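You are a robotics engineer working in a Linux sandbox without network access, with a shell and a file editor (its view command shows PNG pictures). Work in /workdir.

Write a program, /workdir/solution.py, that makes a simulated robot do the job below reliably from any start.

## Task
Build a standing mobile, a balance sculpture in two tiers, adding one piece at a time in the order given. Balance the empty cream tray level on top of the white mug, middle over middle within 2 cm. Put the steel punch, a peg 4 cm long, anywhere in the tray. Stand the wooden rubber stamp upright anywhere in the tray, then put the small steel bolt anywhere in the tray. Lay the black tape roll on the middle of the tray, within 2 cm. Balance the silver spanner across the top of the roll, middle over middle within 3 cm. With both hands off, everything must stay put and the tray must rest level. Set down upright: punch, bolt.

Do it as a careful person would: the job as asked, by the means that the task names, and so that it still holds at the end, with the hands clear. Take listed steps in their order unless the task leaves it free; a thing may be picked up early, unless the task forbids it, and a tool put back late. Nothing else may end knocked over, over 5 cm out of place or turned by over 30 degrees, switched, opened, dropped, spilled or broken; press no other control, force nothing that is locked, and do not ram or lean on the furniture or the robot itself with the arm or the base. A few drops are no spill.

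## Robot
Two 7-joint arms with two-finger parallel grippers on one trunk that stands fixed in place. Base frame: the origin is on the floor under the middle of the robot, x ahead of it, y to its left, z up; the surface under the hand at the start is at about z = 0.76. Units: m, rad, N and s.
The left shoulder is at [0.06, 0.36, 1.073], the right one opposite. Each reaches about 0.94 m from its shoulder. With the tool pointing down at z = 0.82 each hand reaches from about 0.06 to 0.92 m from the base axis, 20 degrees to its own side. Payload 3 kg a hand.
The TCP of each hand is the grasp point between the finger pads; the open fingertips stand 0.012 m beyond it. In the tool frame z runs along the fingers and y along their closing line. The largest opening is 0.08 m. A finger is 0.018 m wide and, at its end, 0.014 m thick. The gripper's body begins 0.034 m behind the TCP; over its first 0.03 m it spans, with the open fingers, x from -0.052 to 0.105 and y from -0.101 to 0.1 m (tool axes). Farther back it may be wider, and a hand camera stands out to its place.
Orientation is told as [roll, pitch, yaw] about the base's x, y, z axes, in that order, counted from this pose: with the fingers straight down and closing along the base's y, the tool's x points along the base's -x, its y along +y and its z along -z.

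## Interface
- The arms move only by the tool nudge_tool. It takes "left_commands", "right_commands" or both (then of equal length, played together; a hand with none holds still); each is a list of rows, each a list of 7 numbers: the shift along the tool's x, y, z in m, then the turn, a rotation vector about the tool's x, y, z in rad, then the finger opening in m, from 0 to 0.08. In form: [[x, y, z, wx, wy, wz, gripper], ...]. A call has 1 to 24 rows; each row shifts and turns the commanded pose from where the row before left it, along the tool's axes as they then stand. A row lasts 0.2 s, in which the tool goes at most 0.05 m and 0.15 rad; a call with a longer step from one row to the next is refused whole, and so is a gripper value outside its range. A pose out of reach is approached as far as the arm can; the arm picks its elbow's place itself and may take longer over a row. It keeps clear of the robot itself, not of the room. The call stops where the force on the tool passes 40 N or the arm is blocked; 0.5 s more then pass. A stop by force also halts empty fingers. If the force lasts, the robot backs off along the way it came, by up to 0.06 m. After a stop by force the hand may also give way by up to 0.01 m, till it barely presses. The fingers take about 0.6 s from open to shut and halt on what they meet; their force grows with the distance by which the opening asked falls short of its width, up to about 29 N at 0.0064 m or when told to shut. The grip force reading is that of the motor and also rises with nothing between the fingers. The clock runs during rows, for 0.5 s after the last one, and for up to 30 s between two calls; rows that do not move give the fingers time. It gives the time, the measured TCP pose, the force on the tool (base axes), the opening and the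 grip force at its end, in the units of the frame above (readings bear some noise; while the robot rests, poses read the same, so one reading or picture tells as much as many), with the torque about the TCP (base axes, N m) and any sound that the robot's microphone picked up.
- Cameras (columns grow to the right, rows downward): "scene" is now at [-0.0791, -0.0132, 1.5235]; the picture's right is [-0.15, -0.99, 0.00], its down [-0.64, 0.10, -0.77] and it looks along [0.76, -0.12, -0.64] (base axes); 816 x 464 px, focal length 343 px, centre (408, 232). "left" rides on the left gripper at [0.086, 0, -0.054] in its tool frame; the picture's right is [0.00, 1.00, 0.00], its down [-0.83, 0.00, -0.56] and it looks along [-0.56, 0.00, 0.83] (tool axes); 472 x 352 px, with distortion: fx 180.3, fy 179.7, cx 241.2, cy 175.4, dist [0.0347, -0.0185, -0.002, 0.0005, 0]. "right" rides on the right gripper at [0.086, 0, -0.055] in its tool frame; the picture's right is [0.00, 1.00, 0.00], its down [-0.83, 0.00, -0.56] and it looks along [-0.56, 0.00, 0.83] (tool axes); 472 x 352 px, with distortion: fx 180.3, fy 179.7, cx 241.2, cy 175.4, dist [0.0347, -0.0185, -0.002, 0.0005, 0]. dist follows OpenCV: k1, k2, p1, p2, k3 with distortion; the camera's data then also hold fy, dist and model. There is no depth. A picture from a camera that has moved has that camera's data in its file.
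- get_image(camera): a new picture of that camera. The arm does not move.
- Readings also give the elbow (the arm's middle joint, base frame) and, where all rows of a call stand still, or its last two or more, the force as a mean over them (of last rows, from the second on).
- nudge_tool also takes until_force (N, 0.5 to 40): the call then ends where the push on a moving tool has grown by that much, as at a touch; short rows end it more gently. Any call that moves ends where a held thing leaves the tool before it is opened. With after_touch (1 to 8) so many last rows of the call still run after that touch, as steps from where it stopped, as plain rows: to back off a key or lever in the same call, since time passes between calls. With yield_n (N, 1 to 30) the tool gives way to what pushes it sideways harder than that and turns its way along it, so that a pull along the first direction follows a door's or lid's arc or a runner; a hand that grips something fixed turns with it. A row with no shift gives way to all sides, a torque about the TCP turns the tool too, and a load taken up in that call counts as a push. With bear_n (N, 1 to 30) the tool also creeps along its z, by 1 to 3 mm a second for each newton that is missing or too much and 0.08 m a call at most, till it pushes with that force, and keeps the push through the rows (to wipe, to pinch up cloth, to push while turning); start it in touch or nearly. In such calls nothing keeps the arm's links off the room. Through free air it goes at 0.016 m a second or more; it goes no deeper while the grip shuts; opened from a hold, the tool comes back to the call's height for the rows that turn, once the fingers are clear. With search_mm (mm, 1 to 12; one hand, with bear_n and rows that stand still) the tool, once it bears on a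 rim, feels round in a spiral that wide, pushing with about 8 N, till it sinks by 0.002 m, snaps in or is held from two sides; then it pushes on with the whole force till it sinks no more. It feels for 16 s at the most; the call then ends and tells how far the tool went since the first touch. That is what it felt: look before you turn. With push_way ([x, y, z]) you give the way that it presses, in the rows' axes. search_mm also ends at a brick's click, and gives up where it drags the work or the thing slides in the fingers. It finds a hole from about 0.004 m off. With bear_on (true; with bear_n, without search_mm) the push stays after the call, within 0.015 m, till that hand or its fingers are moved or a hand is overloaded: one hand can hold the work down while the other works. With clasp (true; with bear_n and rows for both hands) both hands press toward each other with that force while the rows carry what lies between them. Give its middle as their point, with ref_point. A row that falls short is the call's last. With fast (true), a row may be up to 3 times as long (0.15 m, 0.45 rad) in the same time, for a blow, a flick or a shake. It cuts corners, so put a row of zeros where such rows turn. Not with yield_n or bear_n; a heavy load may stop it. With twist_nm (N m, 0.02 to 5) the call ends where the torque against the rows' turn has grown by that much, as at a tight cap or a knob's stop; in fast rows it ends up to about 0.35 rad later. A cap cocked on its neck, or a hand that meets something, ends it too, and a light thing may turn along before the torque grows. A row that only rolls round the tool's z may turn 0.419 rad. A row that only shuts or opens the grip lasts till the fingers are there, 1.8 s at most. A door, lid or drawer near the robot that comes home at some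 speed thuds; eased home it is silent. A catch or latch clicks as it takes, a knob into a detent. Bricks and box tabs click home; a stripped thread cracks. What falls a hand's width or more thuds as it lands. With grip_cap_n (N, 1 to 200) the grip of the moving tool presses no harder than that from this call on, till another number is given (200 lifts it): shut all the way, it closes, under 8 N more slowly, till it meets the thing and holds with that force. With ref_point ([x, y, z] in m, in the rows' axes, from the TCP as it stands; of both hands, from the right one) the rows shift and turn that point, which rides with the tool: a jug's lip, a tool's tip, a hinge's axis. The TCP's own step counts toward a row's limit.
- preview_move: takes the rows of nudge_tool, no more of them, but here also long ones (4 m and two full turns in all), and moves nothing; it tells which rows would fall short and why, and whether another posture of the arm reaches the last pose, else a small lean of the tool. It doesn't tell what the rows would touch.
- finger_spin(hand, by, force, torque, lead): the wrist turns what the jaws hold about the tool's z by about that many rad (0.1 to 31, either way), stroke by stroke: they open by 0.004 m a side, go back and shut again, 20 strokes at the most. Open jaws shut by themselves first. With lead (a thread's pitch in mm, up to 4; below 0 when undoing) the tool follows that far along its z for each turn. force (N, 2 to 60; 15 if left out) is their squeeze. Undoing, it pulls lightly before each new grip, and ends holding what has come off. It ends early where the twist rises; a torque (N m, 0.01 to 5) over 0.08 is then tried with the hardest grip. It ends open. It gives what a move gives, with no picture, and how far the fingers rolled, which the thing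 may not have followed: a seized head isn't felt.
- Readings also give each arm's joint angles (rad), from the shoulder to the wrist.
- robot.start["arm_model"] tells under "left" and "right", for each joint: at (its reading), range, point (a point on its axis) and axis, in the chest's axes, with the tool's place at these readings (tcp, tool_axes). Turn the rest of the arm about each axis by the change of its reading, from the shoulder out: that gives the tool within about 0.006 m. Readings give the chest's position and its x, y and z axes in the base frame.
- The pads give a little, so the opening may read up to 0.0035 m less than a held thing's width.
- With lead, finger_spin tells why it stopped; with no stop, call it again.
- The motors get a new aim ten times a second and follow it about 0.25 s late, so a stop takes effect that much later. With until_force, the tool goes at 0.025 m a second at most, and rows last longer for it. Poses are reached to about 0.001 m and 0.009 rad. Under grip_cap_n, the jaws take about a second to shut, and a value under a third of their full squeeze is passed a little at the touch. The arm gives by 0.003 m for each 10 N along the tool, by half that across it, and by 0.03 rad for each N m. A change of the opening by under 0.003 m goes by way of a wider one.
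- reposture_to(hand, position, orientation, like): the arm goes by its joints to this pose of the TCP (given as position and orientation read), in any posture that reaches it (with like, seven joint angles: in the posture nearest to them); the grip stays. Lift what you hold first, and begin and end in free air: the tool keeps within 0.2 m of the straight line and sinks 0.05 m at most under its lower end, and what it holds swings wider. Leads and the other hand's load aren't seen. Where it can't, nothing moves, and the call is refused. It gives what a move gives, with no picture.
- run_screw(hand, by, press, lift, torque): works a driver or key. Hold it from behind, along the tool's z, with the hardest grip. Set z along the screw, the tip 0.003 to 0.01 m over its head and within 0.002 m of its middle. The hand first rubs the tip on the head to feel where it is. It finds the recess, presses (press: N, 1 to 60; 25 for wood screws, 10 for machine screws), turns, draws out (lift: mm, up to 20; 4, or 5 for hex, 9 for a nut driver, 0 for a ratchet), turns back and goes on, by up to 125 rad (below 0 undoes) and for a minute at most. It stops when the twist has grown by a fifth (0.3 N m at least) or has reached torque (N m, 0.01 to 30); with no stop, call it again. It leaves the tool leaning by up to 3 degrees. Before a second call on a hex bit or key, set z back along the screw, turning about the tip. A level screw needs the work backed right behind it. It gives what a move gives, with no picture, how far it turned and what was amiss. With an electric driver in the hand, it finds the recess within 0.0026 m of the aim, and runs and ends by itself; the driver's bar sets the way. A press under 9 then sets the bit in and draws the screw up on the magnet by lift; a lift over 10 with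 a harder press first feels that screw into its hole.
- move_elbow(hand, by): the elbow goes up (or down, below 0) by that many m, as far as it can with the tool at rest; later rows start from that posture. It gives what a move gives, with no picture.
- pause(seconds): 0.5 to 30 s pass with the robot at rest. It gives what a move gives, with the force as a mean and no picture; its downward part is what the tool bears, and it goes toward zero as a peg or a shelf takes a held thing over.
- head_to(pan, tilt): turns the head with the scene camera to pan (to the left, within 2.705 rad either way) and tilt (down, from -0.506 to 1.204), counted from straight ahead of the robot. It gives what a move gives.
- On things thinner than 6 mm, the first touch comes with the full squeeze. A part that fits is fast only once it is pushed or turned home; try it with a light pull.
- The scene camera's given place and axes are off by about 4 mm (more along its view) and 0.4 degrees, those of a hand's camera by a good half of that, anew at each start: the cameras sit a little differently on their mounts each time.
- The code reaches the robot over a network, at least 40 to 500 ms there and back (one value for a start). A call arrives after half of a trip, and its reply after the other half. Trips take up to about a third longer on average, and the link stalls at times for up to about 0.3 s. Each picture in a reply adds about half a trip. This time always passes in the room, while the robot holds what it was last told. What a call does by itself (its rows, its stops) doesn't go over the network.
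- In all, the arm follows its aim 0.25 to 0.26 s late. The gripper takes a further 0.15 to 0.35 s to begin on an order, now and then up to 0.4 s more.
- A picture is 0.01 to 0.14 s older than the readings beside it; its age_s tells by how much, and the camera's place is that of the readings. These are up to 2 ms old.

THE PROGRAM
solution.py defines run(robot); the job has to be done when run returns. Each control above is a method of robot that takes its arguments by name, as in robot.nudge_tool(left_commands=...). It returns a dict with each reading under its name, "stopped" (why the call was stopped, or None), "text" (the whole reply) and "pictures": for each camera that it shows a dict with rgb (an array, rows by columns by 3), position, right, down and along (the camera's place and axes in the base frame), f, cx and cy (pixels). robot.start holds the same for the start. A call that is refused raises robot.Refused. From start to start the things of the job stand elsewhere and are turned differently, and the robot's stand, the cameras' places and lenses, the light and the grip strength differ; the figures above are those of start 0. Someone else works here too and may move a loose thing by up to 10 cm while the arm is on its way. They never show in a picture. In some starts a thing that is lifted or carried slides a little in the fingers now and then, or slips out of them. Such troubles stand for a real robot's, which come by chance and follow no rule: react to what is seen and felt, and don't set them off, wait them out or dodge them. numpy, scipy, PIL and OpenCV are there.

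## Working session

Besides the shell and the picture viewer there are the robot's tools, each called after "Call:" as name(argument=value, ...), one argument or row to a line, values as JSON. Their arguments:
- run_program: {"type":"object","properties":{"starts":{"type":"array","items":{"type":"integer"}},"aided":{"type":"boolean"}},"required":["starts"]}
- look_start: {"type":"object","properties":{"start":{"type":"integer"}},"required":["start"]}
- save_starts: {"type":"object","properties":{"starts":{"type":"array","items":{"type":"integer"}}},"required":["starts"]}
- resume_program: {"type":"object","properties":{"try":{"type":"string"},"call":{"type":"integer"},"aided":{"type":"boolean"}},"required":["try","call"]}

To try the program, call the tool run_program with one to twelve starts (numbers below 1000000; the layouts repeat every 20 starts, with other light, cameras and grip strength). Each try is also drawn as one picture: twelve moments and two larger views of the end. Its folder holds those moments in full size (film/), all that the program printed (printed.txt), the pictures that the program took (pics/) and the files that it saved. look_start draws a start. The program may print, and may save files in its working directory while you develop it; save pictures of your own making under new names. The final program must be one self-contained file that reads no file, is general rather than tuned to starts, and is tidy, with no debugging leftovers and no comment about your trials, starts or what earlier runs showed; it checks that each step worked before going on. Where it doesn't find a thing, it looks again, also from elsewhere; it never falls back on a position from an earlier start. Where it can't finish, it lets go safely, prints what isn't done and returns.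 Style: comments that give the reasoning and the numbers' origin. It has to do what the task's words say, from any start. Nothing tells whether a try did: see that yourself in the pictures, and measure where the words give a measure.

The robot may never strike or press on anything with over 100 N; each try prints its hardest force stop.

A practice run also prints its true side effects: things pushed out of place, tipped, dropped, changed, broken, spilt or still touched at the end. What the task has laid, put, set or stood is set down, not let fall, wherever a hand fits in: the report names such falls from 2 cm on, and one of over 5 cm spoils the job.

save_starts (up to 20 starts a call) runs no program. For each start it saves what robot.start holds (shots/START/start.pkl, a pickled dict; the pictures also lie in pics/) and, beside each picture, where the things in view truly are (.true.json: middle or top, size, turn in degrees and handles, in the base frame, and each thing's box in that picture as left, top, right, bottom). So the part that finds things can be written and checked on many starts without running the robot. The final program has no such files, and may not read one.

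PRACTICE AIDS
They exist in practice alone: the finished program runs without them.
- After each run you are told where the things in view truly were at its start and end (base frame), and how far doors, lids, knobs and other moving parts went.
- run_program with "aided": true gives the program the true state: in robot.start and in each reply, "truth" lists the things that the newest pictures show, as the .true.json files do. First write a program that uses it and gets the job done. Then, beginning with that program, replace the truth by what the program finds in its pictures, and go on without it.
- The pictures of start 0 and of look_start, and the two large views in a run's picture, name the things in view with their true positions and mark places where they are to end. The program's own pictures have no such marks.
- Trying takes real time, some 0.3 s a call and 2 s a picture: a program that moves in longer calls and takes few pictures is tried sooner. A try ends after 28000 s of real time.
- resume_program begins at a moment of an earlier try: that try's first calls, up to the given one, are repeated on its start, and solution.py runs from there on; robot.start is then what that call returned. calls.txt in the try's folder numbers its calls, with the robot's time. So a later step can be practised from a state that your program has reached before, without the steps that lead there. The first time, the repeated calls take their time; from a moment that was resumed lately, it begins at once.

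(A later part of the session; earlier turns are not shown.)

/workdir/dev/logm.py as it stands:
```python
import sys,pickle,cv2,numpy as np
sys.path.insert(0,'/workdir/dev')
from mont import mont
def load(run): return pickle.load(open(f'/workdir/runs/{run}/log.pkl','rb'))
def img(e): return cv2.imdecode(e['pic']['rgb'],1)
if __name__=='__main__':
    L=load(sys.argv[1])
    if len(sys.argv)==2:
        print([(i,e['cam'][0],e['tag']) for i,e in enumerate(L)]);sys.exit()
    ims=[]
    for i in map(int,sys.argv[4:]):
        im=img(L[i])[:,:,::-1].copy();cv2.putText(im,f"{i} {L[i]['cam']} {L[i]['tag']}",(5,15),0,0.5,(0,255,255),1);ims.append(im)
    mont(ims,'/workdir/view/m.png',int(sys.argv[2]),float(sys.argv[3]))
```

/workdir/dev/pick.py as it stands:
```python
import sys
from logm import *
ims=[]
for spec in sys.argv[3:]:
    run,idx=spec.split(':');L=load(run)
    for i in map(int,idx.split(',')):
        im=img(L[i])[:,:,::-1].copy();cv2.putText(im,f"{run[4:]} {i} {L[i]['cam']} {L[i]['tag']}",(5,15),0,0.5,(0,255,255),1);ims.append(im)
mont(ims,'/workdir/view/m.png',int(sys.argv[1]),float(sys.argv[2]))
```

Call:
run_program(
  starts=[17,18,19,23,24,27],
  aided=true,
)

```text
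start 17: the program ran to its end; ended at 622 s after 276 calls; force stops 1, the hardest at 40 N; side effects: none; picture: runs/010_start17/film.png
truly, at the start (base frame, m): sample tray middle [0.523, -0.363, 0.772], turned 90.0 degrees; mug middle [0.624, -0.027, 0.807], turned -15.0 degrees; spare punch middle [0.535, 0.261, 0.78], turned -78.0 degrees; sample tray top [0.523, -0.363, 0.764], turned 90.0 degrees; rubber stamp middle [0.488, -0.009, 0.795], turned 89.0 degrees; cover bolt middle [0.475, 0.194, 0.773], turned 105.0 degrees; duct tape middle [0.742, 0.109, 0.784], turned 179.0 degrees; spanner middle [0.407, 0.061, 0.764], turned 90.0 degrees; mouse shell middle [0.859, 0.308, 0.782], turned 62.0 degrees; mouse shell middle [0.948, 0.342, 0.808], turned 105.0 degrees; mouse shell middle [0.918, 0.389, 0.793], turned 107.0 degrees; mouse shell middle [0.911, 0.394, 0.774], turned 91.0 degrees; mouse shell middle [0.982, 0.318, 0.783], turned 80.0 degrees
truly, at the end (base frame, m): sample tray middle [0.609, -0.022, 0.867], turned -148.0 degrees; mug middle [0.625, -0.027, 0.807], turned -13.0 degrees; spare punch middle [0.652, -0.088, 0.879], turned -78.0 degrees; rubber stamp middle [0.567, 0.049, 0.894], turned -149.0 degrees; cover bolt middle [0.688, -0.041, 0.872], turned 105.0 degrees; duct tape middle [0.611, -0.023, 0.883], turned -63.0 degrees; spanner middle [0.61, -0.023, 0.909], turned -148.0 degrees; sponge middle [0.53, -0.95, 0.776]
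Looking again: the fingers didn't close on the spanner as they should.
LEFT [] cpu 60

start 18: the program ran to its end; ended at 486 s after 203 calls; force stops 0; side effects: none; picture: runs/010_start18/film.png
truly, at the start (base frame, m): sample tray middle [0.539, -0.319, 0.772], turned 90.0 degrees; mug middle [0.505, -0.141, 0.807], turned 169.0 degrees; spare punch middle [0.553, 0.129, 0.78], turned -129.0 degrees; sample tray top [0.539, -0.319, 0.764], turned 90.0 degrees; rubber stamp middle [0.628, 0.106, 0.795], turned 115.0 degrees; cover bolt middle [0.523, -0.01, 0.773], turned -59.0 degrees; duct tape middle [0.805, 0.19, 0.784], turned -90.0 degrees; spanner middle [0.477, 0.163, 0.764], turned 90.0 degrees
truly, at the end (base frame, m): sample tray middle [0.523, -0.142, 0.867], turned -155.0 degrees; spare punch middle [0.489, -0.069, 0.879], turned -174.0 degrees; sample tray top [0.523, -0.142, 0.859], turned -155.0 degrees; rubber stamp middle [0.557, -0.216, 0.894], turned -156.0 degrees; cover bolt middle [0.547, -0.065, 0.872], turned 107.0 degrees; duct tape middle [0.521, -0.143, 0.883], turned -90.0 degrees; spanner middle [0.52, -0.141, 0.909], turned 26.0 degrees; sponge middle [0.58, -0.9, 0.776]; degreaser spray trigger middle [0.585, -1.06, 0.94], turned to -0.0 degrees (shut 0.0, open 20.0)
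truly, parts that move: degreaser spray trigger turns from 0 (shut) to 20 (open) degrees: -0 at the start, -0 to -0 on the way, -0 at the end; tally counter key slides from 0 (shut) to 7 (open) mm: -0 at the start, -0 to -0 on the way, -0 at the end; tally counter zeroing knob turns from 0 (shut) to 36000 (open) degrees: 0 at the start, 0 to 0 on the way, 0 at the end
LEFT [] cpu 51

start 19: the program ran to its end; ended at 1720 s after 1113 calls; force stops 0; side effects: stamp tipped; picture: runs/010_start19/film.png
truly, at the start (base frame, m): sample tray middle [0.577, -0.428, 0.772], turned 90.0 degrees; mug middle [0.478, -0.093, 0.807], turned 83.0 degrees; spare punch middle [0.681, 0.02, 0.78], turned -176.0 degrees; sample tray top [0.577, -0.428, 0.764], turned 90.0 degrees; rubber stamp middle [0.475, 0.337, 0.795], turned -42.0 degrees; cover bolt middle [0.535, 0.055, 0.773], turned 110.0 degrees; duct tape middle [0.877, 0.082, 0.784], turned -5.0 degrees; spanner middle [0.483, 0.485, 0.764], turned 90.0 degrees; mouse shell middle [0.909, 0.358, 0.782], turned 62.0 degrees; mouse shell middle [0.968, 0.439, 0.793], turned 107.0 degrees
truly, at the end (base frame, m): sample tray middle [0.475, -0.111, 0.867], turned 31.0 degrees; mug middle [0.478, -0.093, 0.807], turned 83.0 degrees; spare punch middle [0.433, -0.042, 0.879], turned -176.0 degrees; sample tray top [0.475, -0.111, 0.859], turned 31.0 degrees; rubber stamp middle [0.577, 0.057, 0.78], turned 39.0 degrees; cover bolt middle [0.541, 0.201, 0.773], turned 126.0 degrees; duct tape middle [0.877, 0.082, 0.784], turned -5.0 degrees; spanner middle [0.483, 0.485, 0.764], turned 90.0 degrees; sponge middle [0.58, -0.9, 0.776]; degreaser spray trigger middle [0.586, -1.06,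 0.94], turned to -0.0 degrees (shut 0.0, open 20.0)
truly, parts that move: degreaser spray trigger turns from 0 (shut) to 20 (open) degrees: -0 at the start, -0 to -0 on the way, -0 at the end; tally counter zeroing knob turns from 0 (shut) to 36000 (open) degrees: 0 at the start, 0 to 0 on the way, 0 at the end
Looking again: the stamp slipped out of the hand.
Looking again: the stamp slipped out of the hand.
Looking again: the left hand was stopped in row 1 (left hand): the held thing left the tool; the com
Looking again: the bolt slipped out of the hand.
Looking again: the right hand was stopped in row 1 (right hand): the held thing left the tool; the c
Looking again: the bolt slipped out of the hand.
Looking again: the left hand was stopped in row 1 (left hand): the held thing left the tool; the com
LEFT ['stamp', 'bolt', 'roll', 'spanner'] cpu 253

start 23: the program ran to its end; ended at 494 s after 220 calls; force stops 0; side effects: none; picture: runs/010_start23/film.png
truly, at the start (base frame, m): sample tray middle [0.536, -0.456, 0.772], turned 90.0 degrees; mug middle [0.478, -0.153, 0.807], turned -130.0 degrees; spare punch middle [0.467, 0.028, 0.78], turned 96.0 degrees; sample tray top [0.536, -0.456, 0.764], turned 90.0 degrees; rubber stamp middle [0.621, 0.119, 0.795], turned 159.0 degrees; cover bolt middle [0.451, 0.181, 0.773], turned 160.0 degrees; duct tape middle [0.76, 0.094, 0.784], turned 0.0 degrees; spanner middle [0.531, 0.158, 0.764], turned 90.0 degrees; mouse shell middle [0.79, -0.361, 0.774], turned -17.0 degrees; mouse shell middle [0.859, 0.358, 0.782], turned 62.0 degrees; button insert middle [0.896, -0.303, 0.798], turned 172.0 degrees; button insert middle [0.906, -0.254, 0.78], turned 133.0 degrees; button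 insert middle [0.901, -0.226, 0.768], turned -2.0 degrees; button insert middle [0.898, -0.288, 0.773], turned -106.0 degrees; button insert middle [0.909, -0.258, 0.775], turned 56.0 degrees; button insert middle [0.912, -0.222, 0.771], turned -179.0 degrees
truly, at the end (base frame, m): sample tray middle [0.491, -0.14, 0.867], turned 27.0 degrees; spare punch middle [0.454, -0.069, 0.879], turned 96.0 degrees; sample tray top [0.491, -0.14, 0.859], turned 27.0 degrees; rubber stamp middle [0.529, -0.213, 0.894], turned -152.0 degrees; cover bolt middle [0.415, -0.113, 0.872], turned 161.0 degrees; duct tape middle [0.492, -0.14, 0.883], turned -15.0 degrees; spanner middle [0.493, -0.137, 0.909], turned 28.0 degrees; sponge middle [0.53, -0.9, 0.776]; degreaser spray trigger middle [0.536, -1.06, 0.94], turned to -0.0 degrees (shut 0.0, open 20.0); degreaser spray middle [0.53, -1.03, 0.872], turned 100.0 degrees
truly, parts that move: tally counter key slides from 0 (shut) to 7 (open) mm: -0 at the start, -0 to -0 on the way, -0 at the end; tally counter zeroing knob turns from 0 (shut) to 36000 (open) degrees: 0 at the start, 0 to 0 on the way, 0 at the end; degreaser spray trigger turns from 0 (shut) to 20 (open) degrees: -0 at the start, -0 to -0 on the way, -0 at the end
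Looking again: the tray isn't where it was.
Looking again: the spanner slipped out of the hand.
Looking again: the spanner isn't where it was.
Stuck: the spanner can't be moved from where it is.
LEFT ['spanner'] cpu 67

start 24: the program ran to its end; ended at 519 s after 269 calls; force stops 0; side effects: none; picture: runs/010_start24/film.png
truly, at the start (base frame, m): sample tray middle [0.51, -0.358, 0.772], turned 90.0 degrees; mug middle [0.487, 0.121, 0.807], turned -171.0 degrees; spare punch middle [0.408, 0.255, 0.78], turned 2.0 degrees; sample tray top [0.51, -0.358, 0.764], turned 90.0 degrees; rubber stamp middle [0.411, 0.345, 0.795], turned -30.0 degrees; cover bolt middle [0.422, 0.027, 0.773], turned -166.0 degrees; duct tape middle [0.741, 0.137, 0.784], turned 96.0 degrees; spanner middle [0.595, 0.488, 0.764], turned 90.0 degrees; mouse shell middle [0.859, 0.408, 0.782], turned 62.0 degrees
truly, at the end (base frame, m): sample tray middle [0.506, 0.127, 0.867], turned 152.0 degrees; spare punch middle [0.543, 0.199, 0.879], turned -44.0 degrees; sample tray top [0.506, 0.127, 0.859], turned 152.0 degrees; rubber stamp middle [0.465, 0.054, 0.894], turned 152.0 degrees; cover bolt middle [0.484, 0.207, 0.872], turned -166.0 degrees; duct tape middle [0.506, 0.128, 0.883], turned -127.0 degrees; spanner middle [0.506, 0.127, 0.909], turned 153.0 degrees; degreaser spray trigger middle [0.536, -1.01, 0.94], turned to -0.0 degrees (shut 0.0, open 20.0); sponge middle [0.53, -0.85, 0.776]; degreaser spray middle [0.53, -0.98, 0.872], turned 100.0 degrees
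truly, parts that move: tally counter zeroing knob turns from 0 (shut) to 36000 (open) degrees: 0 at the start, 0 to 0 on the way, 0 at the end; tally counter key slides from 0 (shut) to 7 (open) mm: -0 at the start, -0 to -0 on the way, -0 at the end; degreaser spray trigger turns from 0 (shut) to 20 (open) degrees: -0 at the start, -0 to -0 on the way, -0 at the end
Looking again: the tray slipped out of the hand.
Looking again: the right hand was stopped in row 1 (right hand): the held thing left the tool; the c
Looking again: the roll isn't where it was.
LEFT [] cpu 63

start 27: the program ran to its end; ended at 559 s after 248 calls; force stops 0; side effects: none; picture: runs/010_start27/film.png
truly, at the start (base frame, m): sample tray middle [0.529, -0.411, 0.772], turned 90.0 degrees; mug middle [0.66, -0.178, 0.807], turned 121.0 degrees; spare punch middle [0.607, 0.171, 0.78], turned 98.0 degrees; sample tray top [0.529, -0.411, 0.764], turned 90.0 degrees; rubber stamp middle [0.672, 0.256, 0.795], turned -38.0 degrees; cover bolt middle [0.576, -0.023, 0.773], turned 147.0 degrees; duct tape middle [0.887, 0.23, 0.786], turned 89.0 degrees; spanner middle [0.511, 0.421, 0.764], turned 90.0 degrees; mouse shell middle [0.84, -0.311, 0.774], turned -17.0 degrees
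truly, at the end (base frame, m): sample tray middle [0.67, -0.196, 0.867], turned -165.0 degrees; mug middle [0.66, -0.178, 0.807], turned 121.0 degrees; spare punch middle [0.69, -0.274, 0.879], turned 129.0 degrees; rubber stamp middle [0.647, -0.116, 0.894], turned 16.0 degrees; duct tape middle [0.671, -0.197, 0.883], turned 132.0 degrees; spanner middle [0.67, -0.196, 0.909], turned 16.0 degrees; degreaser spray trigger middle [0.586, -1.01, 0.94], turned to -0.0 degrees (shut 0.0, open 20.0); sponge middle [0.58, -0.85, 0.776]; degreaser spray middle [0.58, -0.98, 0.872], turned 100.0 degrees
truly, parts that move: degreaser spray trigger turns from 0 (shut) to 20 (open) degrees: -0 at the start, -0 to -0 on the way, -0 at the end
Looking again: the roll isn't where it was.
Looking again: the roll slipped out of the hand.
Looking again: the spanner isn't where it was.
Looking again: the spanner isn't where it was.
LEFT [] cpu 102
```

```bash
cd /workdir/runs && for r in 17 23; do echo == $r; tail -n +8 010_start$r/log.txt | cut -c1-220; done
```

```text
== 17
[28] take stamp right score 0.027 pick [ 0.488 -0.009  0.816] yaw 1 pitch 0.00 -> [ 0.45  -0.16   0.815] yaw 45 pitch 0.00
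   let go, 0.9 mm over plan, gap 0.0241
[54] set_down stamp pics 20-20 at [ 0.45  -0.159  0.762] tilt 0 | err [1. 0. 1.] true tilt 0
[54] take spanner left score 0.025 pick [0.408 0.061 0.773] yaw -90 pitch 0.00 -> [0.54  0.41  0.773] yaw -0 pitch 0.00
   let go, -0.3 mm over plan, gap 0.0126
[82] set_down spanner pics 26-26 at [0.54  0.412 0.76 ] tilt 0 | err [2. 2. 0.] true tilt 1
[85] take tray right score 0.027 pick [ 0.523 -0.456  0.779] yaw 0 pitch 0.00 -> [0.688 0.026 0.874] yaw 122 pitch 0.00
   let go, 0.1 mm over plan, gap 0.0037
[114] set_down tray pics 34-34 at [ 0.61  -0.022  0.855] tilt 0 | err [1. 0. 0.] true tilt 0
[114] take punch left score 0.024 pick [0.536 0.262 0.788] yaw -60 pitch 0.00 -> [ 0.652 -0.089  0.887] yaw -60 pitch 0.00
   let go, -0.2 mm over plan, gap 0.0094
[141] set_down punch pics 41-41 at [ 0.653 -0.089  0.859] tilt 0 | err [ 1. -1.  0.] true tilt 0
[141] take stamp right score 0.034 pick [ 0.45  -0.159  0.816] yaw 44 pitch 0.00 -> [0.567 0.048 0.914] yaw 122 pitch 0.00
   let go, 0.8 mm over plan, gap 0.0239
[172] set_down stamp pics 48-48 at [0.566 0.05  0.861] tilt 0 | err [-1.  1.  1.] true tilt 0
[172] take bolt right score 0.023 pick [0.475 0.194 0.781] yaw 30 pitch 0.00 -> [ 0.689 -0.042  0.88 ] yaw 30 pitch 0.00
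   let go, -0.0 mm over plan, gap 0.0073
[197] set_down bolt pics 55-55 at [ 0.689 -0.041  0.859] tilt 0 | err [1. 0. 0.] true tilt 0
[197] take roll left score 0.025 pick [0.718 0.151 0.794] yaw -150 pitch 0.00 -> [ 0.585 -0.064  0.893] yaw -30 pitch 0.00
   let go, -0.0 mm over plan, gap 0.0203
[225] set_down roll pics 61-61 at [ 0.613 -0.023  0.859] tilt 0 | err [ 2. -0.  0.] true tilt 0
[225] take spanner left score 0.014 pick [0.54  0.41  0.773] yaw 0 pitch 0.00 -> [ 0.613 -0.023  0.917] yaw 32 pitch 0.00
   [236] ['stopped in row 1 (left hand): the force on the tool passed its limit a']
Looking again: the fingers didn't close on the spanner as they should.
   [237] pic 64 hand at [0.54  0.41  0.772]
[240] find spanner pics 65-65 at [0.539 0.409 0.76 ] tilt 0 | err [1. 0. 0.] true tilt 1
[240] take spanner left score 0.013 pick [0.539 0.409 0.773] yaw -180 pitch 0.00 -> [ 0.613 -0.023  0.917] yaw 32 pitch 0.00
   let go, -0.0 mm over plan, gap 0.0127
[273] set_down spanner pics 74-74 at [ 0.609 -0.023  0.904] tilt 0 | err [-1. -0. -1.] true tilt 1
LEFT [] cpu 60
== 23
[26] take punch left score 0.029 pick [0.468 0.028 0.788] yaw -60 pitch 0.00 -> [0.42  0.08  0.788] yaw -60 pitch 0.00
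   let go, 0.0 mm over plan, gap 0.0093
[46] set_down punch pics 20-20 at [0.421 0.08  0.76 ] tilt 0 | err [ 1. -1.  0.] true tilt 0
[49] take tray right score 0.031 pick [ 0.536 -0.363  0.779] yaw -0 pitch 0.00 -> [ 0.573 -0.098  0.874] yaw -63 pitch 0.00
Looking again: the tray isn't where it was.
   [56] pic 23 hand at [ 0.537 -0.364  0.812]
[59] find tray pics 24-24 at [ 0.512 -0.507  0.76 ] tilt 0 | err [-3.  3.  0.] true tilt 0
[62] take tray right score 0.031 pick [ 0.508 -0.414  0.779] yaw 2 pitch 0.00 -> [ 0.573 -0.098  0.874] yaw -63 pitch 0.00
   let go, 2.7 mm over plan, gap 0.0038
[89] set_down tray pics 32-32 at [ 0.492 -0.14   0.855] tilt 0 | err [1. 0. 0.] true tilt 0
[89] take punch left score 0.023 pick [0.421 0.08  0.788] yaw -60 pitch 0.00 -> [ 0.455 -0.069  0.887] yaw -60 pitch 0.00
   let go, -0.4 mm over plan, gap 0.0095
[113] set_down punch pics 39-39 at [ 0.455 -0.07   0.859] tilt 0 | err [ 1. -1.  0.] true tilt 0
[113] take stamp left score 0.034 pick [0.621 0.119 0.816] yaw -110 pitch 0.00 -> [ 0.528 -0.213  0.914] yaw -63 pitch 0.00
   let go, 0.9 mm over plan, gap 0.0239
[134] set_down stamp pics 46-46 at [ 0.529 -0.213  0.861] tilt 0 | err [-0. -0.  1.] true tilt 0
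[134] take bolt right score 0.023 pick [0.449 0.181 0.781] yaw 30 pitch 0.00 -> [ 0.414 -0.113  0.88 ] yaw 30 pitch 0.00
   let go, 0.0 mm over plan, gap 0.0073
[160] set_down bolt pics 53-53 at [ 0.416 -0.112  0.859] tilt 0 | err [1. 1. 0.] true tilt 0
[160] take roll left score 0.026 pick [0.772 0.14  0.794] yaw 165 pitch 0.00 -> [ 0.515 -0.099  0.893] yaw 150 pitch 0.00
   let go, -0.3 mm over plan, gap 0.0174
[179] set_down roll pics 59-59 at [ 0.491 -0.139  0.859] tilt 0 | err [-1.  1.  0.] true tilt 0
[179] take spanner right score 0.016 pick [0.532 0.158 0.773] yaw 91 pitch 0.00 -> [ 0.491 -0.139  0.917] yaw 27 pitch 0.00
   [199] ['stopped in row 4 (right hand): the held thing left the tool; the comma']
Looking again: the spanner slipped out of the hand.
   [199] pic 65 hand at [ 0.492 -0.139  0.93 ]
[202] find tray pics 66-66 at [ 0.491 -0.14   0.855] tilt 0 | err [0. 0. 0.] true tilt 0
[204] find roll pics 67-67 at [ 0.491 -0.139  0.859] tilt 0 | err [-1.  1.  0.] true tilt 0
[206] find stamp pics 68-68 at [ 0.528 -0.212  0.862] tilt 0 | err [-1.  1.  2.] true tilt 0
[208] find spanner pics 69-69 at [ 0.496 -0.141  0.904] tilt 90 | err [ 3. -4. 10.] true tilt 2
[210] find punch pics 70-70 at [ 0.455 -0.068  0.859] tilt 0 | err [1. 1. 0.] true tilt 0
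[212] find bolt pics 71-71 at [ 0.415 -0.113  0.859] tilt 0 | err [-0.  0.  0.] true tilt 0
[212] topple spanner
Looking again: the spanner isn't where it was.
   [216] pic 72 hand at [ 0.484 -0.117  1.025]
[218] find spanner pics 73-73 at [ 0.494 -0.139  0.904] tilt 0 | err [ 1. -2. -1.] true tilt 2
Stuck: the spanner can't be moved from where it is.
LEFT ['spanner'] cpu 67
```

```bash
cd /workdir/runs && for r in 19; do echo == $r; tail -n +8 010_start$r/log.txt | cut -c1-250 | head -90; done
```

```text
== 19
[28] take bolt right score 0.033 pick [0.535 0.055 0.781] yaw 75 pitch 0.00 -> [0.54  0.14  0.781] yaw 75 pitch 0.00
   let go, -0.0 mm over plan, gap 0.0068
[48] set_down bolt pics 20-20 at [0.539 0.14  0.76 ] tilt 0 | err [-0.  0.  0.] true tilt 0
[52] take tray right score 0.031 pick [ 0.577 -0.335  0.779] yaw -0 pitch 0.00 -> [ 0.556 -0.063  0.874] yaw -59 pitch 0.00
   let go, -0.8 mm over plan, gap 0.0041
[78] set_down tray pics 28-28 at [ 0.475 -0.111  0.855] tilt 0 | err [0. 0. 0.] true tilt 0
[78] take punch left score 0.024 pick [0.681 0.02  0.788] yaw -60 pitch 0.00 -> [ 0.434 -0.042  0.887] yaw -60 pitch 0.00
   let go, -0.0 mm over plan, gap 0.0092
[103] set_down punch pics 35-35 at [ 0.433 -0.042  0.859] tilt 0 | err [ 0. -0.  0.] true tilt 0
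[103] take stamp left score 0.034 pick [0.475 0.337 0.816] yaw 48 pitch 0.00 -> [ 0.517 -0.181  0.914] yaw -59 pitch 0.00
   [117] ['stopped in row 20 (left hand): the held thing left the tool; the comma']
Looking again: the stamp slipped out of the hand.
   [117] pic 39 hand at [0.613 0.013 0.907]
[121] find stamp pics 40-41 at [0.616 0.074 0.762] tilt 0 | err [-1.  0.  1.] true tilt 0
[121] take stamp left score 0.032 pick [0.616 0.074 0.816] yaw -6 pitch 0.00 -> [ 0.517 -0.181  0.914] yaw -44 pitch 0.00
Looking again: the stamp slipped out of the hand.
   [132] pic 44 hand at [0.616 0.074 0.847]
   [133] ['stopped in row 1 (left hand): the held thing left the tool; the comman']
Looking again: the left hand was stopped in row 1 (left hand): the held thing left the tool; the commanded pose is now the measured one.
   [133] pic 44 hand at [0.616 0.074 0.847]
[138] find stamp pics 45-46 at [0.577 0.057 0.76 ] tilt 108 | err [ 0.  0. -1.] true tilt 109
[140] find bolt pics 47-47 at [0.539 0.14  0.76 ] tilt 0 | err [0. 0. 0.] true tilt 0
[140] take bolt left score 0.030 pick [0.539 0.14  0.781] yaw -60 pitch 0.00 -> [0.54  0.2   0.781] yaw -45 pitch 0.00
   let go, -0.0 mm over plan, gap 0.0071
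[164] set_down bolt pics 53-53 at [0.54 0.2  0.76] tilt 0 | err [-0.  0.  0.] true tilt 0
[164] take bolt right score 0.035 pick [0.54  0.2   0.781] yaw 75 pitch 0.00 -> [0.54  0.2   0.781] yaw 75 pitch 0.00
   let go, -0.1 mm over plan, gap 0.0073
[187] set_down bolt pics 58-58 at [0.54  0.199 0.76 ] tilt 0 | err [ 0. -0.  0.] true tilt 0
[187] take bolt right score 0.035 pick [0.54  0.199 0.781] yaw 75 pitch 0.00 -> [0.54  0.2   0.781] yaw 75 pitch 0.00
   let go, 0.1 mm over plan, gap 0.0069
[205] set_down bolt pics 63-63 at [0.54  0.199 0.76 ] tilt 0 | err [ 0. -1.  0.] true tilt 0
[205] take bolt right score 0.035 pick [0.54  0.199 0.781] yaw 75 pitch 0.00 -> [0.54  0.2   0.781] yaw 75 pitch 0.00
   let go, -0.0 mm over plan, gap 0.0073
[226] set_down bolt pics 68-68 at [0.54  0.199 0.76 ] tilt 0 | err [ 0. -1.  0.] true tilt 0
[226] take bolt right score 0.035 pick [0.54  0.199 0.781] yaw 75 pitch 0.00 -> [0.54  0.2   0.781] yaw 75 pitch 0.00
Looking again: the bolt slipped out of the hand.
   [235] pic 71 hand at [0.54  0.2   0.803]
   [236] ['stopped in row 1 (right hand): the held thing left the tool; the comma']
Looking again: the right hand was stopped in row 1 (right hand): the held thing left the tool; the commanded pose is now the measured one.
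   [236] pic 71 hand at [0.54  0.2   0.803]
[239] find bolt pics 72-72 at [0.541 0.201 0.76 ] tilt 0 | err [-0.  1.  0.] true tilt 0
[239] take bolt left score 0.035 pick [0.541 0.201 0.781] yaw -45 pitch 0.00 -> [0.54  0.2   0.781] yaw -45 pitch 0.00
   let go, -0.3 mm over plan, gap 0.0072
[260] set_down bolt pics 77-77 at [0.538 0.201 0.76 ] tilt 0 | err [-1.  1.  0.] true tilt 0
[260] take bolt left score 0.035 pick [0.538 0.201 0.781] yaw -45 pitch 0.00 -> [0.54  0.2   0.781] yaw -45 pitch 0.00
   let go, 0.6 mm over plan, gap 0.0071
[276] set_down bolt pics 82-82 at [0.539 0.2   0.76 ] tilt 0 | err [-1.  0.  0.] true tilt 0
[276] take bolt left score 0.035 pick [0.539 0.2   0.781] yaw -45 pitch 0.00 -> [0.54  0.2   0.781] yaw -45 pitch 0.00
   let go, -0.3 mm over plan, gap 0.0072
[294] set_down bolt pics 87-87 at [0.54  0.201 0.76 ] tilt 0 | err [-0.  1.  0.] true tilt 0
[294] take bolt left score 0.035 pick [0.54  0.201 0.781] yaw -45 pitch 0.00 -> [0.54  0.2   0.781] yaw -45 pitch 0.00
   let go, -0.0 mm over plan, gap 0.0072
[312] set_down bolt pics 92-92 at [0.54 0.2  0.76] tilt 0 | err [-1. -0.  0.] true tilt 0
[312] take bolt left score 0.035 pick [0.54  0.2   0.781] yaw -45 pitch 0.00 -> [0.54  0.2   0.781] yaw -45 pitch 0.00
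   let go, -0.0 mm over plan, gap 0.0070
[328] set_down bolt pics 97-97 at [0.539 0.201 0.76 ] tilt 0 | err [-0.  0.  0.] true tilt 0
[328] take bolt left score 0.035 pick [0.539 0.201 0.781] yaw -45 pitch 0.00 -> [0.54  0.2   0.781] yaw -45 pitch 0.00
   let go, -0.0 mm over plan, gap 0.0071
[346] set_down bolt pics 102-102 at [0.539 0.201 0.76 ] tilt 0 | err [-1.  1.  0.] true tilt 0
[346] take bolt left score 0.035 pick [0.539 0.201 0.781] yaw -45 pitch 0.00 -> [0.54  0.2   0.781] yaw -45 pitch 0.00
   let go, -0.1 mm over plan, gap 0.0070
[367] set_down bolt pics 107-107 at [0.539 0.2   0.76 ] tilt 0 | err [-0.  1.  0.] true tilt 0
[367] take bolt left score 0.035 pick [0.539 0.2   0.781] yaw -45 pitch 0.00 -> [0.54  0.2   0.781] yaw -45 pitch 0.00
   let go, -0.0 mm over plan, gap 0.0072
[386] set_down bolt pics 112-112 at [0.54  0.201 0.76 ] tilt 0 | err [0. 0. 0.] true tilt 0
[386] take bolt left score 0.035 pick [0.54  0.201 0.781] yaw -45 pitch 0.00 -> [0.54  0.2   0.781] yaw -45 pitch 0.00
   let go, -0.1 mm over plan, gap 0.0071
[404] set_down bolt pics 117-117 at [0.539 0.201 0.76 ] tilt 0 | err [-1.  1.  0.] true tilt 0
[404] take bolt left score 0.035 pick [0.539 0.201 0.781] yaw -45 pitch 0.00 -> [0.54  0.2   0.781] yaw -45 pitch 0.00
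   let go, -0.1 mm over plan, gap 0.0071
[424] set_down bolt pics 122-122 at [0.539 0.201 0.76 ] tilt 0 | err [-1.  0.  0.] true tilt 0
[424] take bolt left score 0.035 pick [0.539 0.201 0.781] yaw -45 pitch 0.00 -> [0.54  0.2   0.781] yaw -45 pitch 0.00
   let go, -0.0 mm over plan, gap 0.0070
[445] set_down bolt pics 127-127 at [0.54  0.201 0.76 ] tilt 0 | err [-1.  0.  0.] true tilt 0
[445] take bolt left score 0.035 pick [0.54  0.201 0.781] yaw -45 pitch 0.00 -> [0.54  0.2   0.781] yaw -45 pitch 0.00
   let go, -0.1 mm over plan, gap 0.0072
[469] set_down bolt pics 132-132 at [0.54  0.201 0.76 ] tilt 0 | err [-1.  0.  0.] true tilt 0
[469] take bolt left score 0.035 pick [0.54  0.201 0.781] yaw -45 pitch 0.00 -> [0.54  0.2   0.781] yaw -45 pitch 0.00
   let go, 5.2 mm over plan, gap 0.0070
[487] set_down bolt pics 137-137 at [0.539 0.2   0.76 ] tilt 0 | err [-1.  0.  0.] true tilt 0
[487] take bolt left score 0.035 pick [0.539 0.2   0.781] yaw -45 pitch 0.00 -> [0.54  0.2   0.781] yaw -45 pitch 0.00
   let go, 0.1 mm over plan, gap 0.0072
[506] set_down bolt pics 142-142 at [0.54  0.201 0.76 ] tilt 0 | err [-1.  0.  0.] true tilt 0
[506] take bolt left score 0.035 pick [0.54  0.201 0.781] yaw -45 pitch 0.00 -> [0.54  0.2   0.781] yaw -45 pitch 0.00
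   let go, 0.2 mm over plan, gap 0.0070
[528] set_down bolt pics 147-147 at [0.54 0.2  0.76] tilt 0 | err [-0.  0.  0.] true tilt 0
[528] take bolt left score 0.035 pick [0.54  0.2   0.781] yaw -45 pitch 0.00 -> [0.54  0.2   0.781] yaw -45 pitch 0.00
   let go, -0.1 mm over plan, gap 0.0073
[549] set_down bolt pics 152-152 at [0.539 0.201 0.76 ] tilt 0 | err [-0.  1.  0.] true tilt 0
[549] take bolt left score 0.035 pick [0.539 0.201 0.781] yaw -45 pitch 0.00 -> [0.54  0.2   0.781] yaw -45 pitch 0.00
```

```bash
cd /workdir/runs && for r in 24 27; do echo == $r; tail -n +8 010_start$r/log.txt | grep -v "let go" | cut -c1-160; done; sed -n 232,242p 010_start17/calls.txt | cut -c1-300
```

```text
== 24
[28] take punch left score 0.024 pick [0.408 0.257 0.788] yaw 75 pitch 0.00 -> [0.45  0.47  0.788] yaw 30 pitch 0.00
[49] set_down punch pics 20-20 at [0.449 0.469 0.76 ] tilt 0 | err [1. 0. 0.] true tilt 0
[49] take bolt right score 0.031 pick [0.422 0.027 0.781] yaw 60 pitch 0.00 -> [ 0.45  -0.13   0.781] yaw 60 pitch 0.00
[71] set_down bolt pics 26-26 at [ 0.449 -0.131  0.76 ] tilt 0 | err [-1.  1.  0.] true tilt 0
[74] take tray right score 0.031 pick [ 0.511 -0.265  0.779] yaw 0 pitch 0.00 -> [0.423 0.169 0.874] yaw 62 pitch 0.00
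Looking again: the tray slipped out of the hand.
   [89] pic 31 hand at [ 0.51  -0.264  0.861]
   [90] ['stopped in row 1 (right hand): the held thing left the tool; the comma']
Looking again: the right hand was stopped in row 1 (right hand): the held thing left the tool; the commanded pose is now the measured one.
   [90] pic 31 hand at [ 0.51  -0.264  0.861]
[93] find tray pics 32-32 at [ 0.51  -0.344  0.76 ] tilt 0 | err [-1.  1.  0.] true tilt 0
[96] take tray right score 0.031 pick [ 0.508 -0.251  0.779] yaw 1 pitch 0.00 -> [0.423 0.169 0.874] yaw 62 pitch 0.00
[124] set_down tray pics 40-40 at [0.506 0.129 0.855] tilt 0 | err [-0.  2.  0.] true tilt 0
[124] take punch left score 0.022 pick [0.449 0.469 0.788] yaw -120 pitch 0.00 -> [0.543 0.2   0.887] yaw -120 pitch 0.00
[152] set_down punch pics 47-47 at [0.543 0.198 0.859] tilt 0 | err [-1. -1.  0.] true tilt 0
[152] take stamp right score 0.025 pick [0.41  0.345 0.816] yaw 166 pitch 0.00 -> [0.468 0.054 0.914] yaw -13 pitch 0.00
[178] set_down stamp pics 54-54 at [0.466 0.055 0.861] tilt 0 | err [1. 1. 1.] true tilt 0
[178] take bolt left score 0.023 pick [ 0.45  -0.13   0.781] yaw -30 pitch 0.00 -> [0.484 0.207 0.88 ] yaw -30 pitch 0.00
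[204] set_down bolt pics 61-61 at [0.484 0.207 0.859] tilt 0 | err [0. 0. 0.] true tilt 0
[204] take roll left score 0.021 pick [0.729 0.184 0.794] yaw -165 pitch 0.00 -> [0.472 0.161 0.893] yaw -135 pitch 0.00
Looking again: the roll isn't where it was.
   [209] pic 63 hand at [0.728 0.182 0.836]
[214] find roll pics 64-65 at [0.771 0.078 0.76 ] tilt 0 | err [-0. -0.  0.] true tilt 0
[214] take roll right score 0.023 pick [0.737 0.044 0.794] yaw -45 pitch 0.00 -> [0.554 0.128 0.893] yaw 90 pitch 0.00
[242] set_down roll pics 72-72 at [0.506 0.128 0.859] tilt 0 | err [-0.  0.  0.] true tilt 0
[242] take spanner left score 0.015 pick [0.594 0.487 0.773] yaw -90 pitch 0.00 -> [0.506 0.128 0.917] yaw -27 pitch 0.00
[265] set_down spanner pics 79-79 at [0.508 0.127 0.904] tilt 0 | err [ 2.  0. -1.] true tilt 2
[267] find punch pics 80-80 at [0.544 0.199 0.859] tilt 0 | err [ 1. -0.  0.] true tilt 0
LEFT [] cpu 63
== 27
[31] take tray right score 0.031 pick [ 0.53  -0.318  0.779] yaw 0 pitch 0.00 -> [ 0.579 -0.218  0.874] yaw 105 pitch 0.00
[53] set_down tray pics 22-22 at [ 0.668 -0.195  0.855] tilt 0 | err [-2.  1.  0.] true tilt 0
[53] take punch right score 0.023 pick [0.608 0.171 0.788] yaw 75 pitch 0.00 -> [ 0.69  -0.272  0.887] yaw 105 pitch 0.00
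[74] set_down punch pics 29-29 at [ 0.69  -0.273  0.859] tilt 0 | err [-0.  1.  0.] true tilt 0
[74] take stamp left score 0.033 pick [0.673 0.261 0.816] yaw -127 pitch 0.00 -> [ 0.647 -0.117  0.914] yaw -74 pitch 0.00
[98] set_down stamp pics 36-36 at [ 0.647 -0.118  0.861] tilt 0 | err [-0. -2.  1.] true tilt 0
[98] take bolt right score 0.019 pick [ 0.576 -0.024  0.781] yaw -60 pitch 0.00 -> [ 0.739 -0.239  0.88 ] yaw 15 pitch 0.00
[124] set_down bolt pics 43-43 at [ 0.739 -0.239  0.859] tilt 0 | err [0. 1. 0.] true tilt 0
[124] take roll left score 0.025 pick [0.855 0.196 0.794] yaw -45 pitch -0.30 -> [0.716 0.076 0.794] yaw -45 pitch -0.30
Looking again: the roll isn't where it was.
   [134] pic 46 hand at [0.854 0.196 0.794]
[137] find roll pics 47-47 at [0.888 0.229 0.76 ] tilt 0 | err [ 1. -1. -2.] true tilt 2
[137] take roll left score 0.025 pick [0.855 0.196 0.794] yaw -45 pitch -0.30 -> [0.716 0.076 0.794] yaw -45 pitch -0.30
   [147] ['stopped in row 8 (left hand): the held thing left the tool; the comman']
Looking again: the roll slipped out of the hand.
   [147] pic 51 hand at [0.774 0.117 0.826]
[152] find roll pics 52-53 at [0.88  0.215 0.76 ] tilt 0 | err [ 1. -1.  0.] true tilt 0
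[152] take roll left score 0.026 pick [0.832 0.215 0.794] yaw -90 pitch 0.00 -> [0.656 0.076 0.794] yaw -45 pitch 0.00
[169] set_down roll pics 59-59 at [0.69  0.109 0.76 ] tilt 0 | err [ 1. -1.  0.] true tilt 0
[169] take roll right score 0.026 pick [0.656 0.075 0.794] yaw -45 pitch 0.00 -> [ 0.636 -0.23   0.893] yaw -45 pitch 0.00
[191] set_down roll pics 66-66 at [ 0.671 -0.197  0.859] tilt 0 | err [ 0. -0.  0.] true tilt 0
[191] take spanner left score 0.030 pick [0.511 0.422 0.773] yaw -92 pitch 0.00 -> [0.51  0.23  0.773] yaw -90 pitch 0.00
Looking again: the spanner isn't where it was.
   [196] pic 68 hand at [0.511 0.419 0.795]
[199] find spanner pics 69-69 at [0.524 0.397 0.76 ] tilt 90 | err [-7. 67. 11.] true tilt 1
[199] topple spanner
Looking again: the spanner isn't where it was.
   [201] pic 70 hand at [0.552 0.399 0.882]
[205] find spanner pics 71-72 at [0.531 0.329 0.76 ] tilt 0 | err [ 0. -1.  0.] true tilt 1
[205] take spanner left score 0.032 pick [0.531 0.329 0.773] yaw -90 pitch 0.00 -> [0.51  0.23  0.773] yaw -90 pitch 0.00
[223] set_down spanner pics 78-78 at [0.509 0.228 0.76 ] tilt 0 | err [ 0. -2.  0.] true tilt 1
[223] take spanner right score 0.015 pick [0.509 0.228 0.773] yaw 90 pitch 0.00 -> [ 0.671 -0.197  0.917] yaw 16 pitch 0.00
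[244] set_down spanner pics 85-85 at [ 0.671 -0.196  0.904] tilt 0 | err [ 1. -0. -1.] true tilt 1
[246] find bolt pics 86-86 at [ 0.739 -0.239  0.859] tilt 0 | err [0. 1. 0.] true tilt 0
LEFT [] cpu 102
232 525.5 s get_image
233 528.1 s nudge_tool
234 529.8 s nudge_tool
235 530.2 s get_image
236 531.8 s nudge_tool
237 533.1 s nudge_tool
238 536.2 s nudge_tool
239 538.8 s nudge_tool
240 539.2 s get_image
241 545.1 s nudge_tool
242 548.9 s nudge_tool
```

```bash
cd /workdir/dev && export OMP_NUM_THREADS=1 && python pick.py 3 0.9 010_start19:45,46,47 010_start17:63,64,65 010_start23:65,69,73
```

```text
(no output)
```

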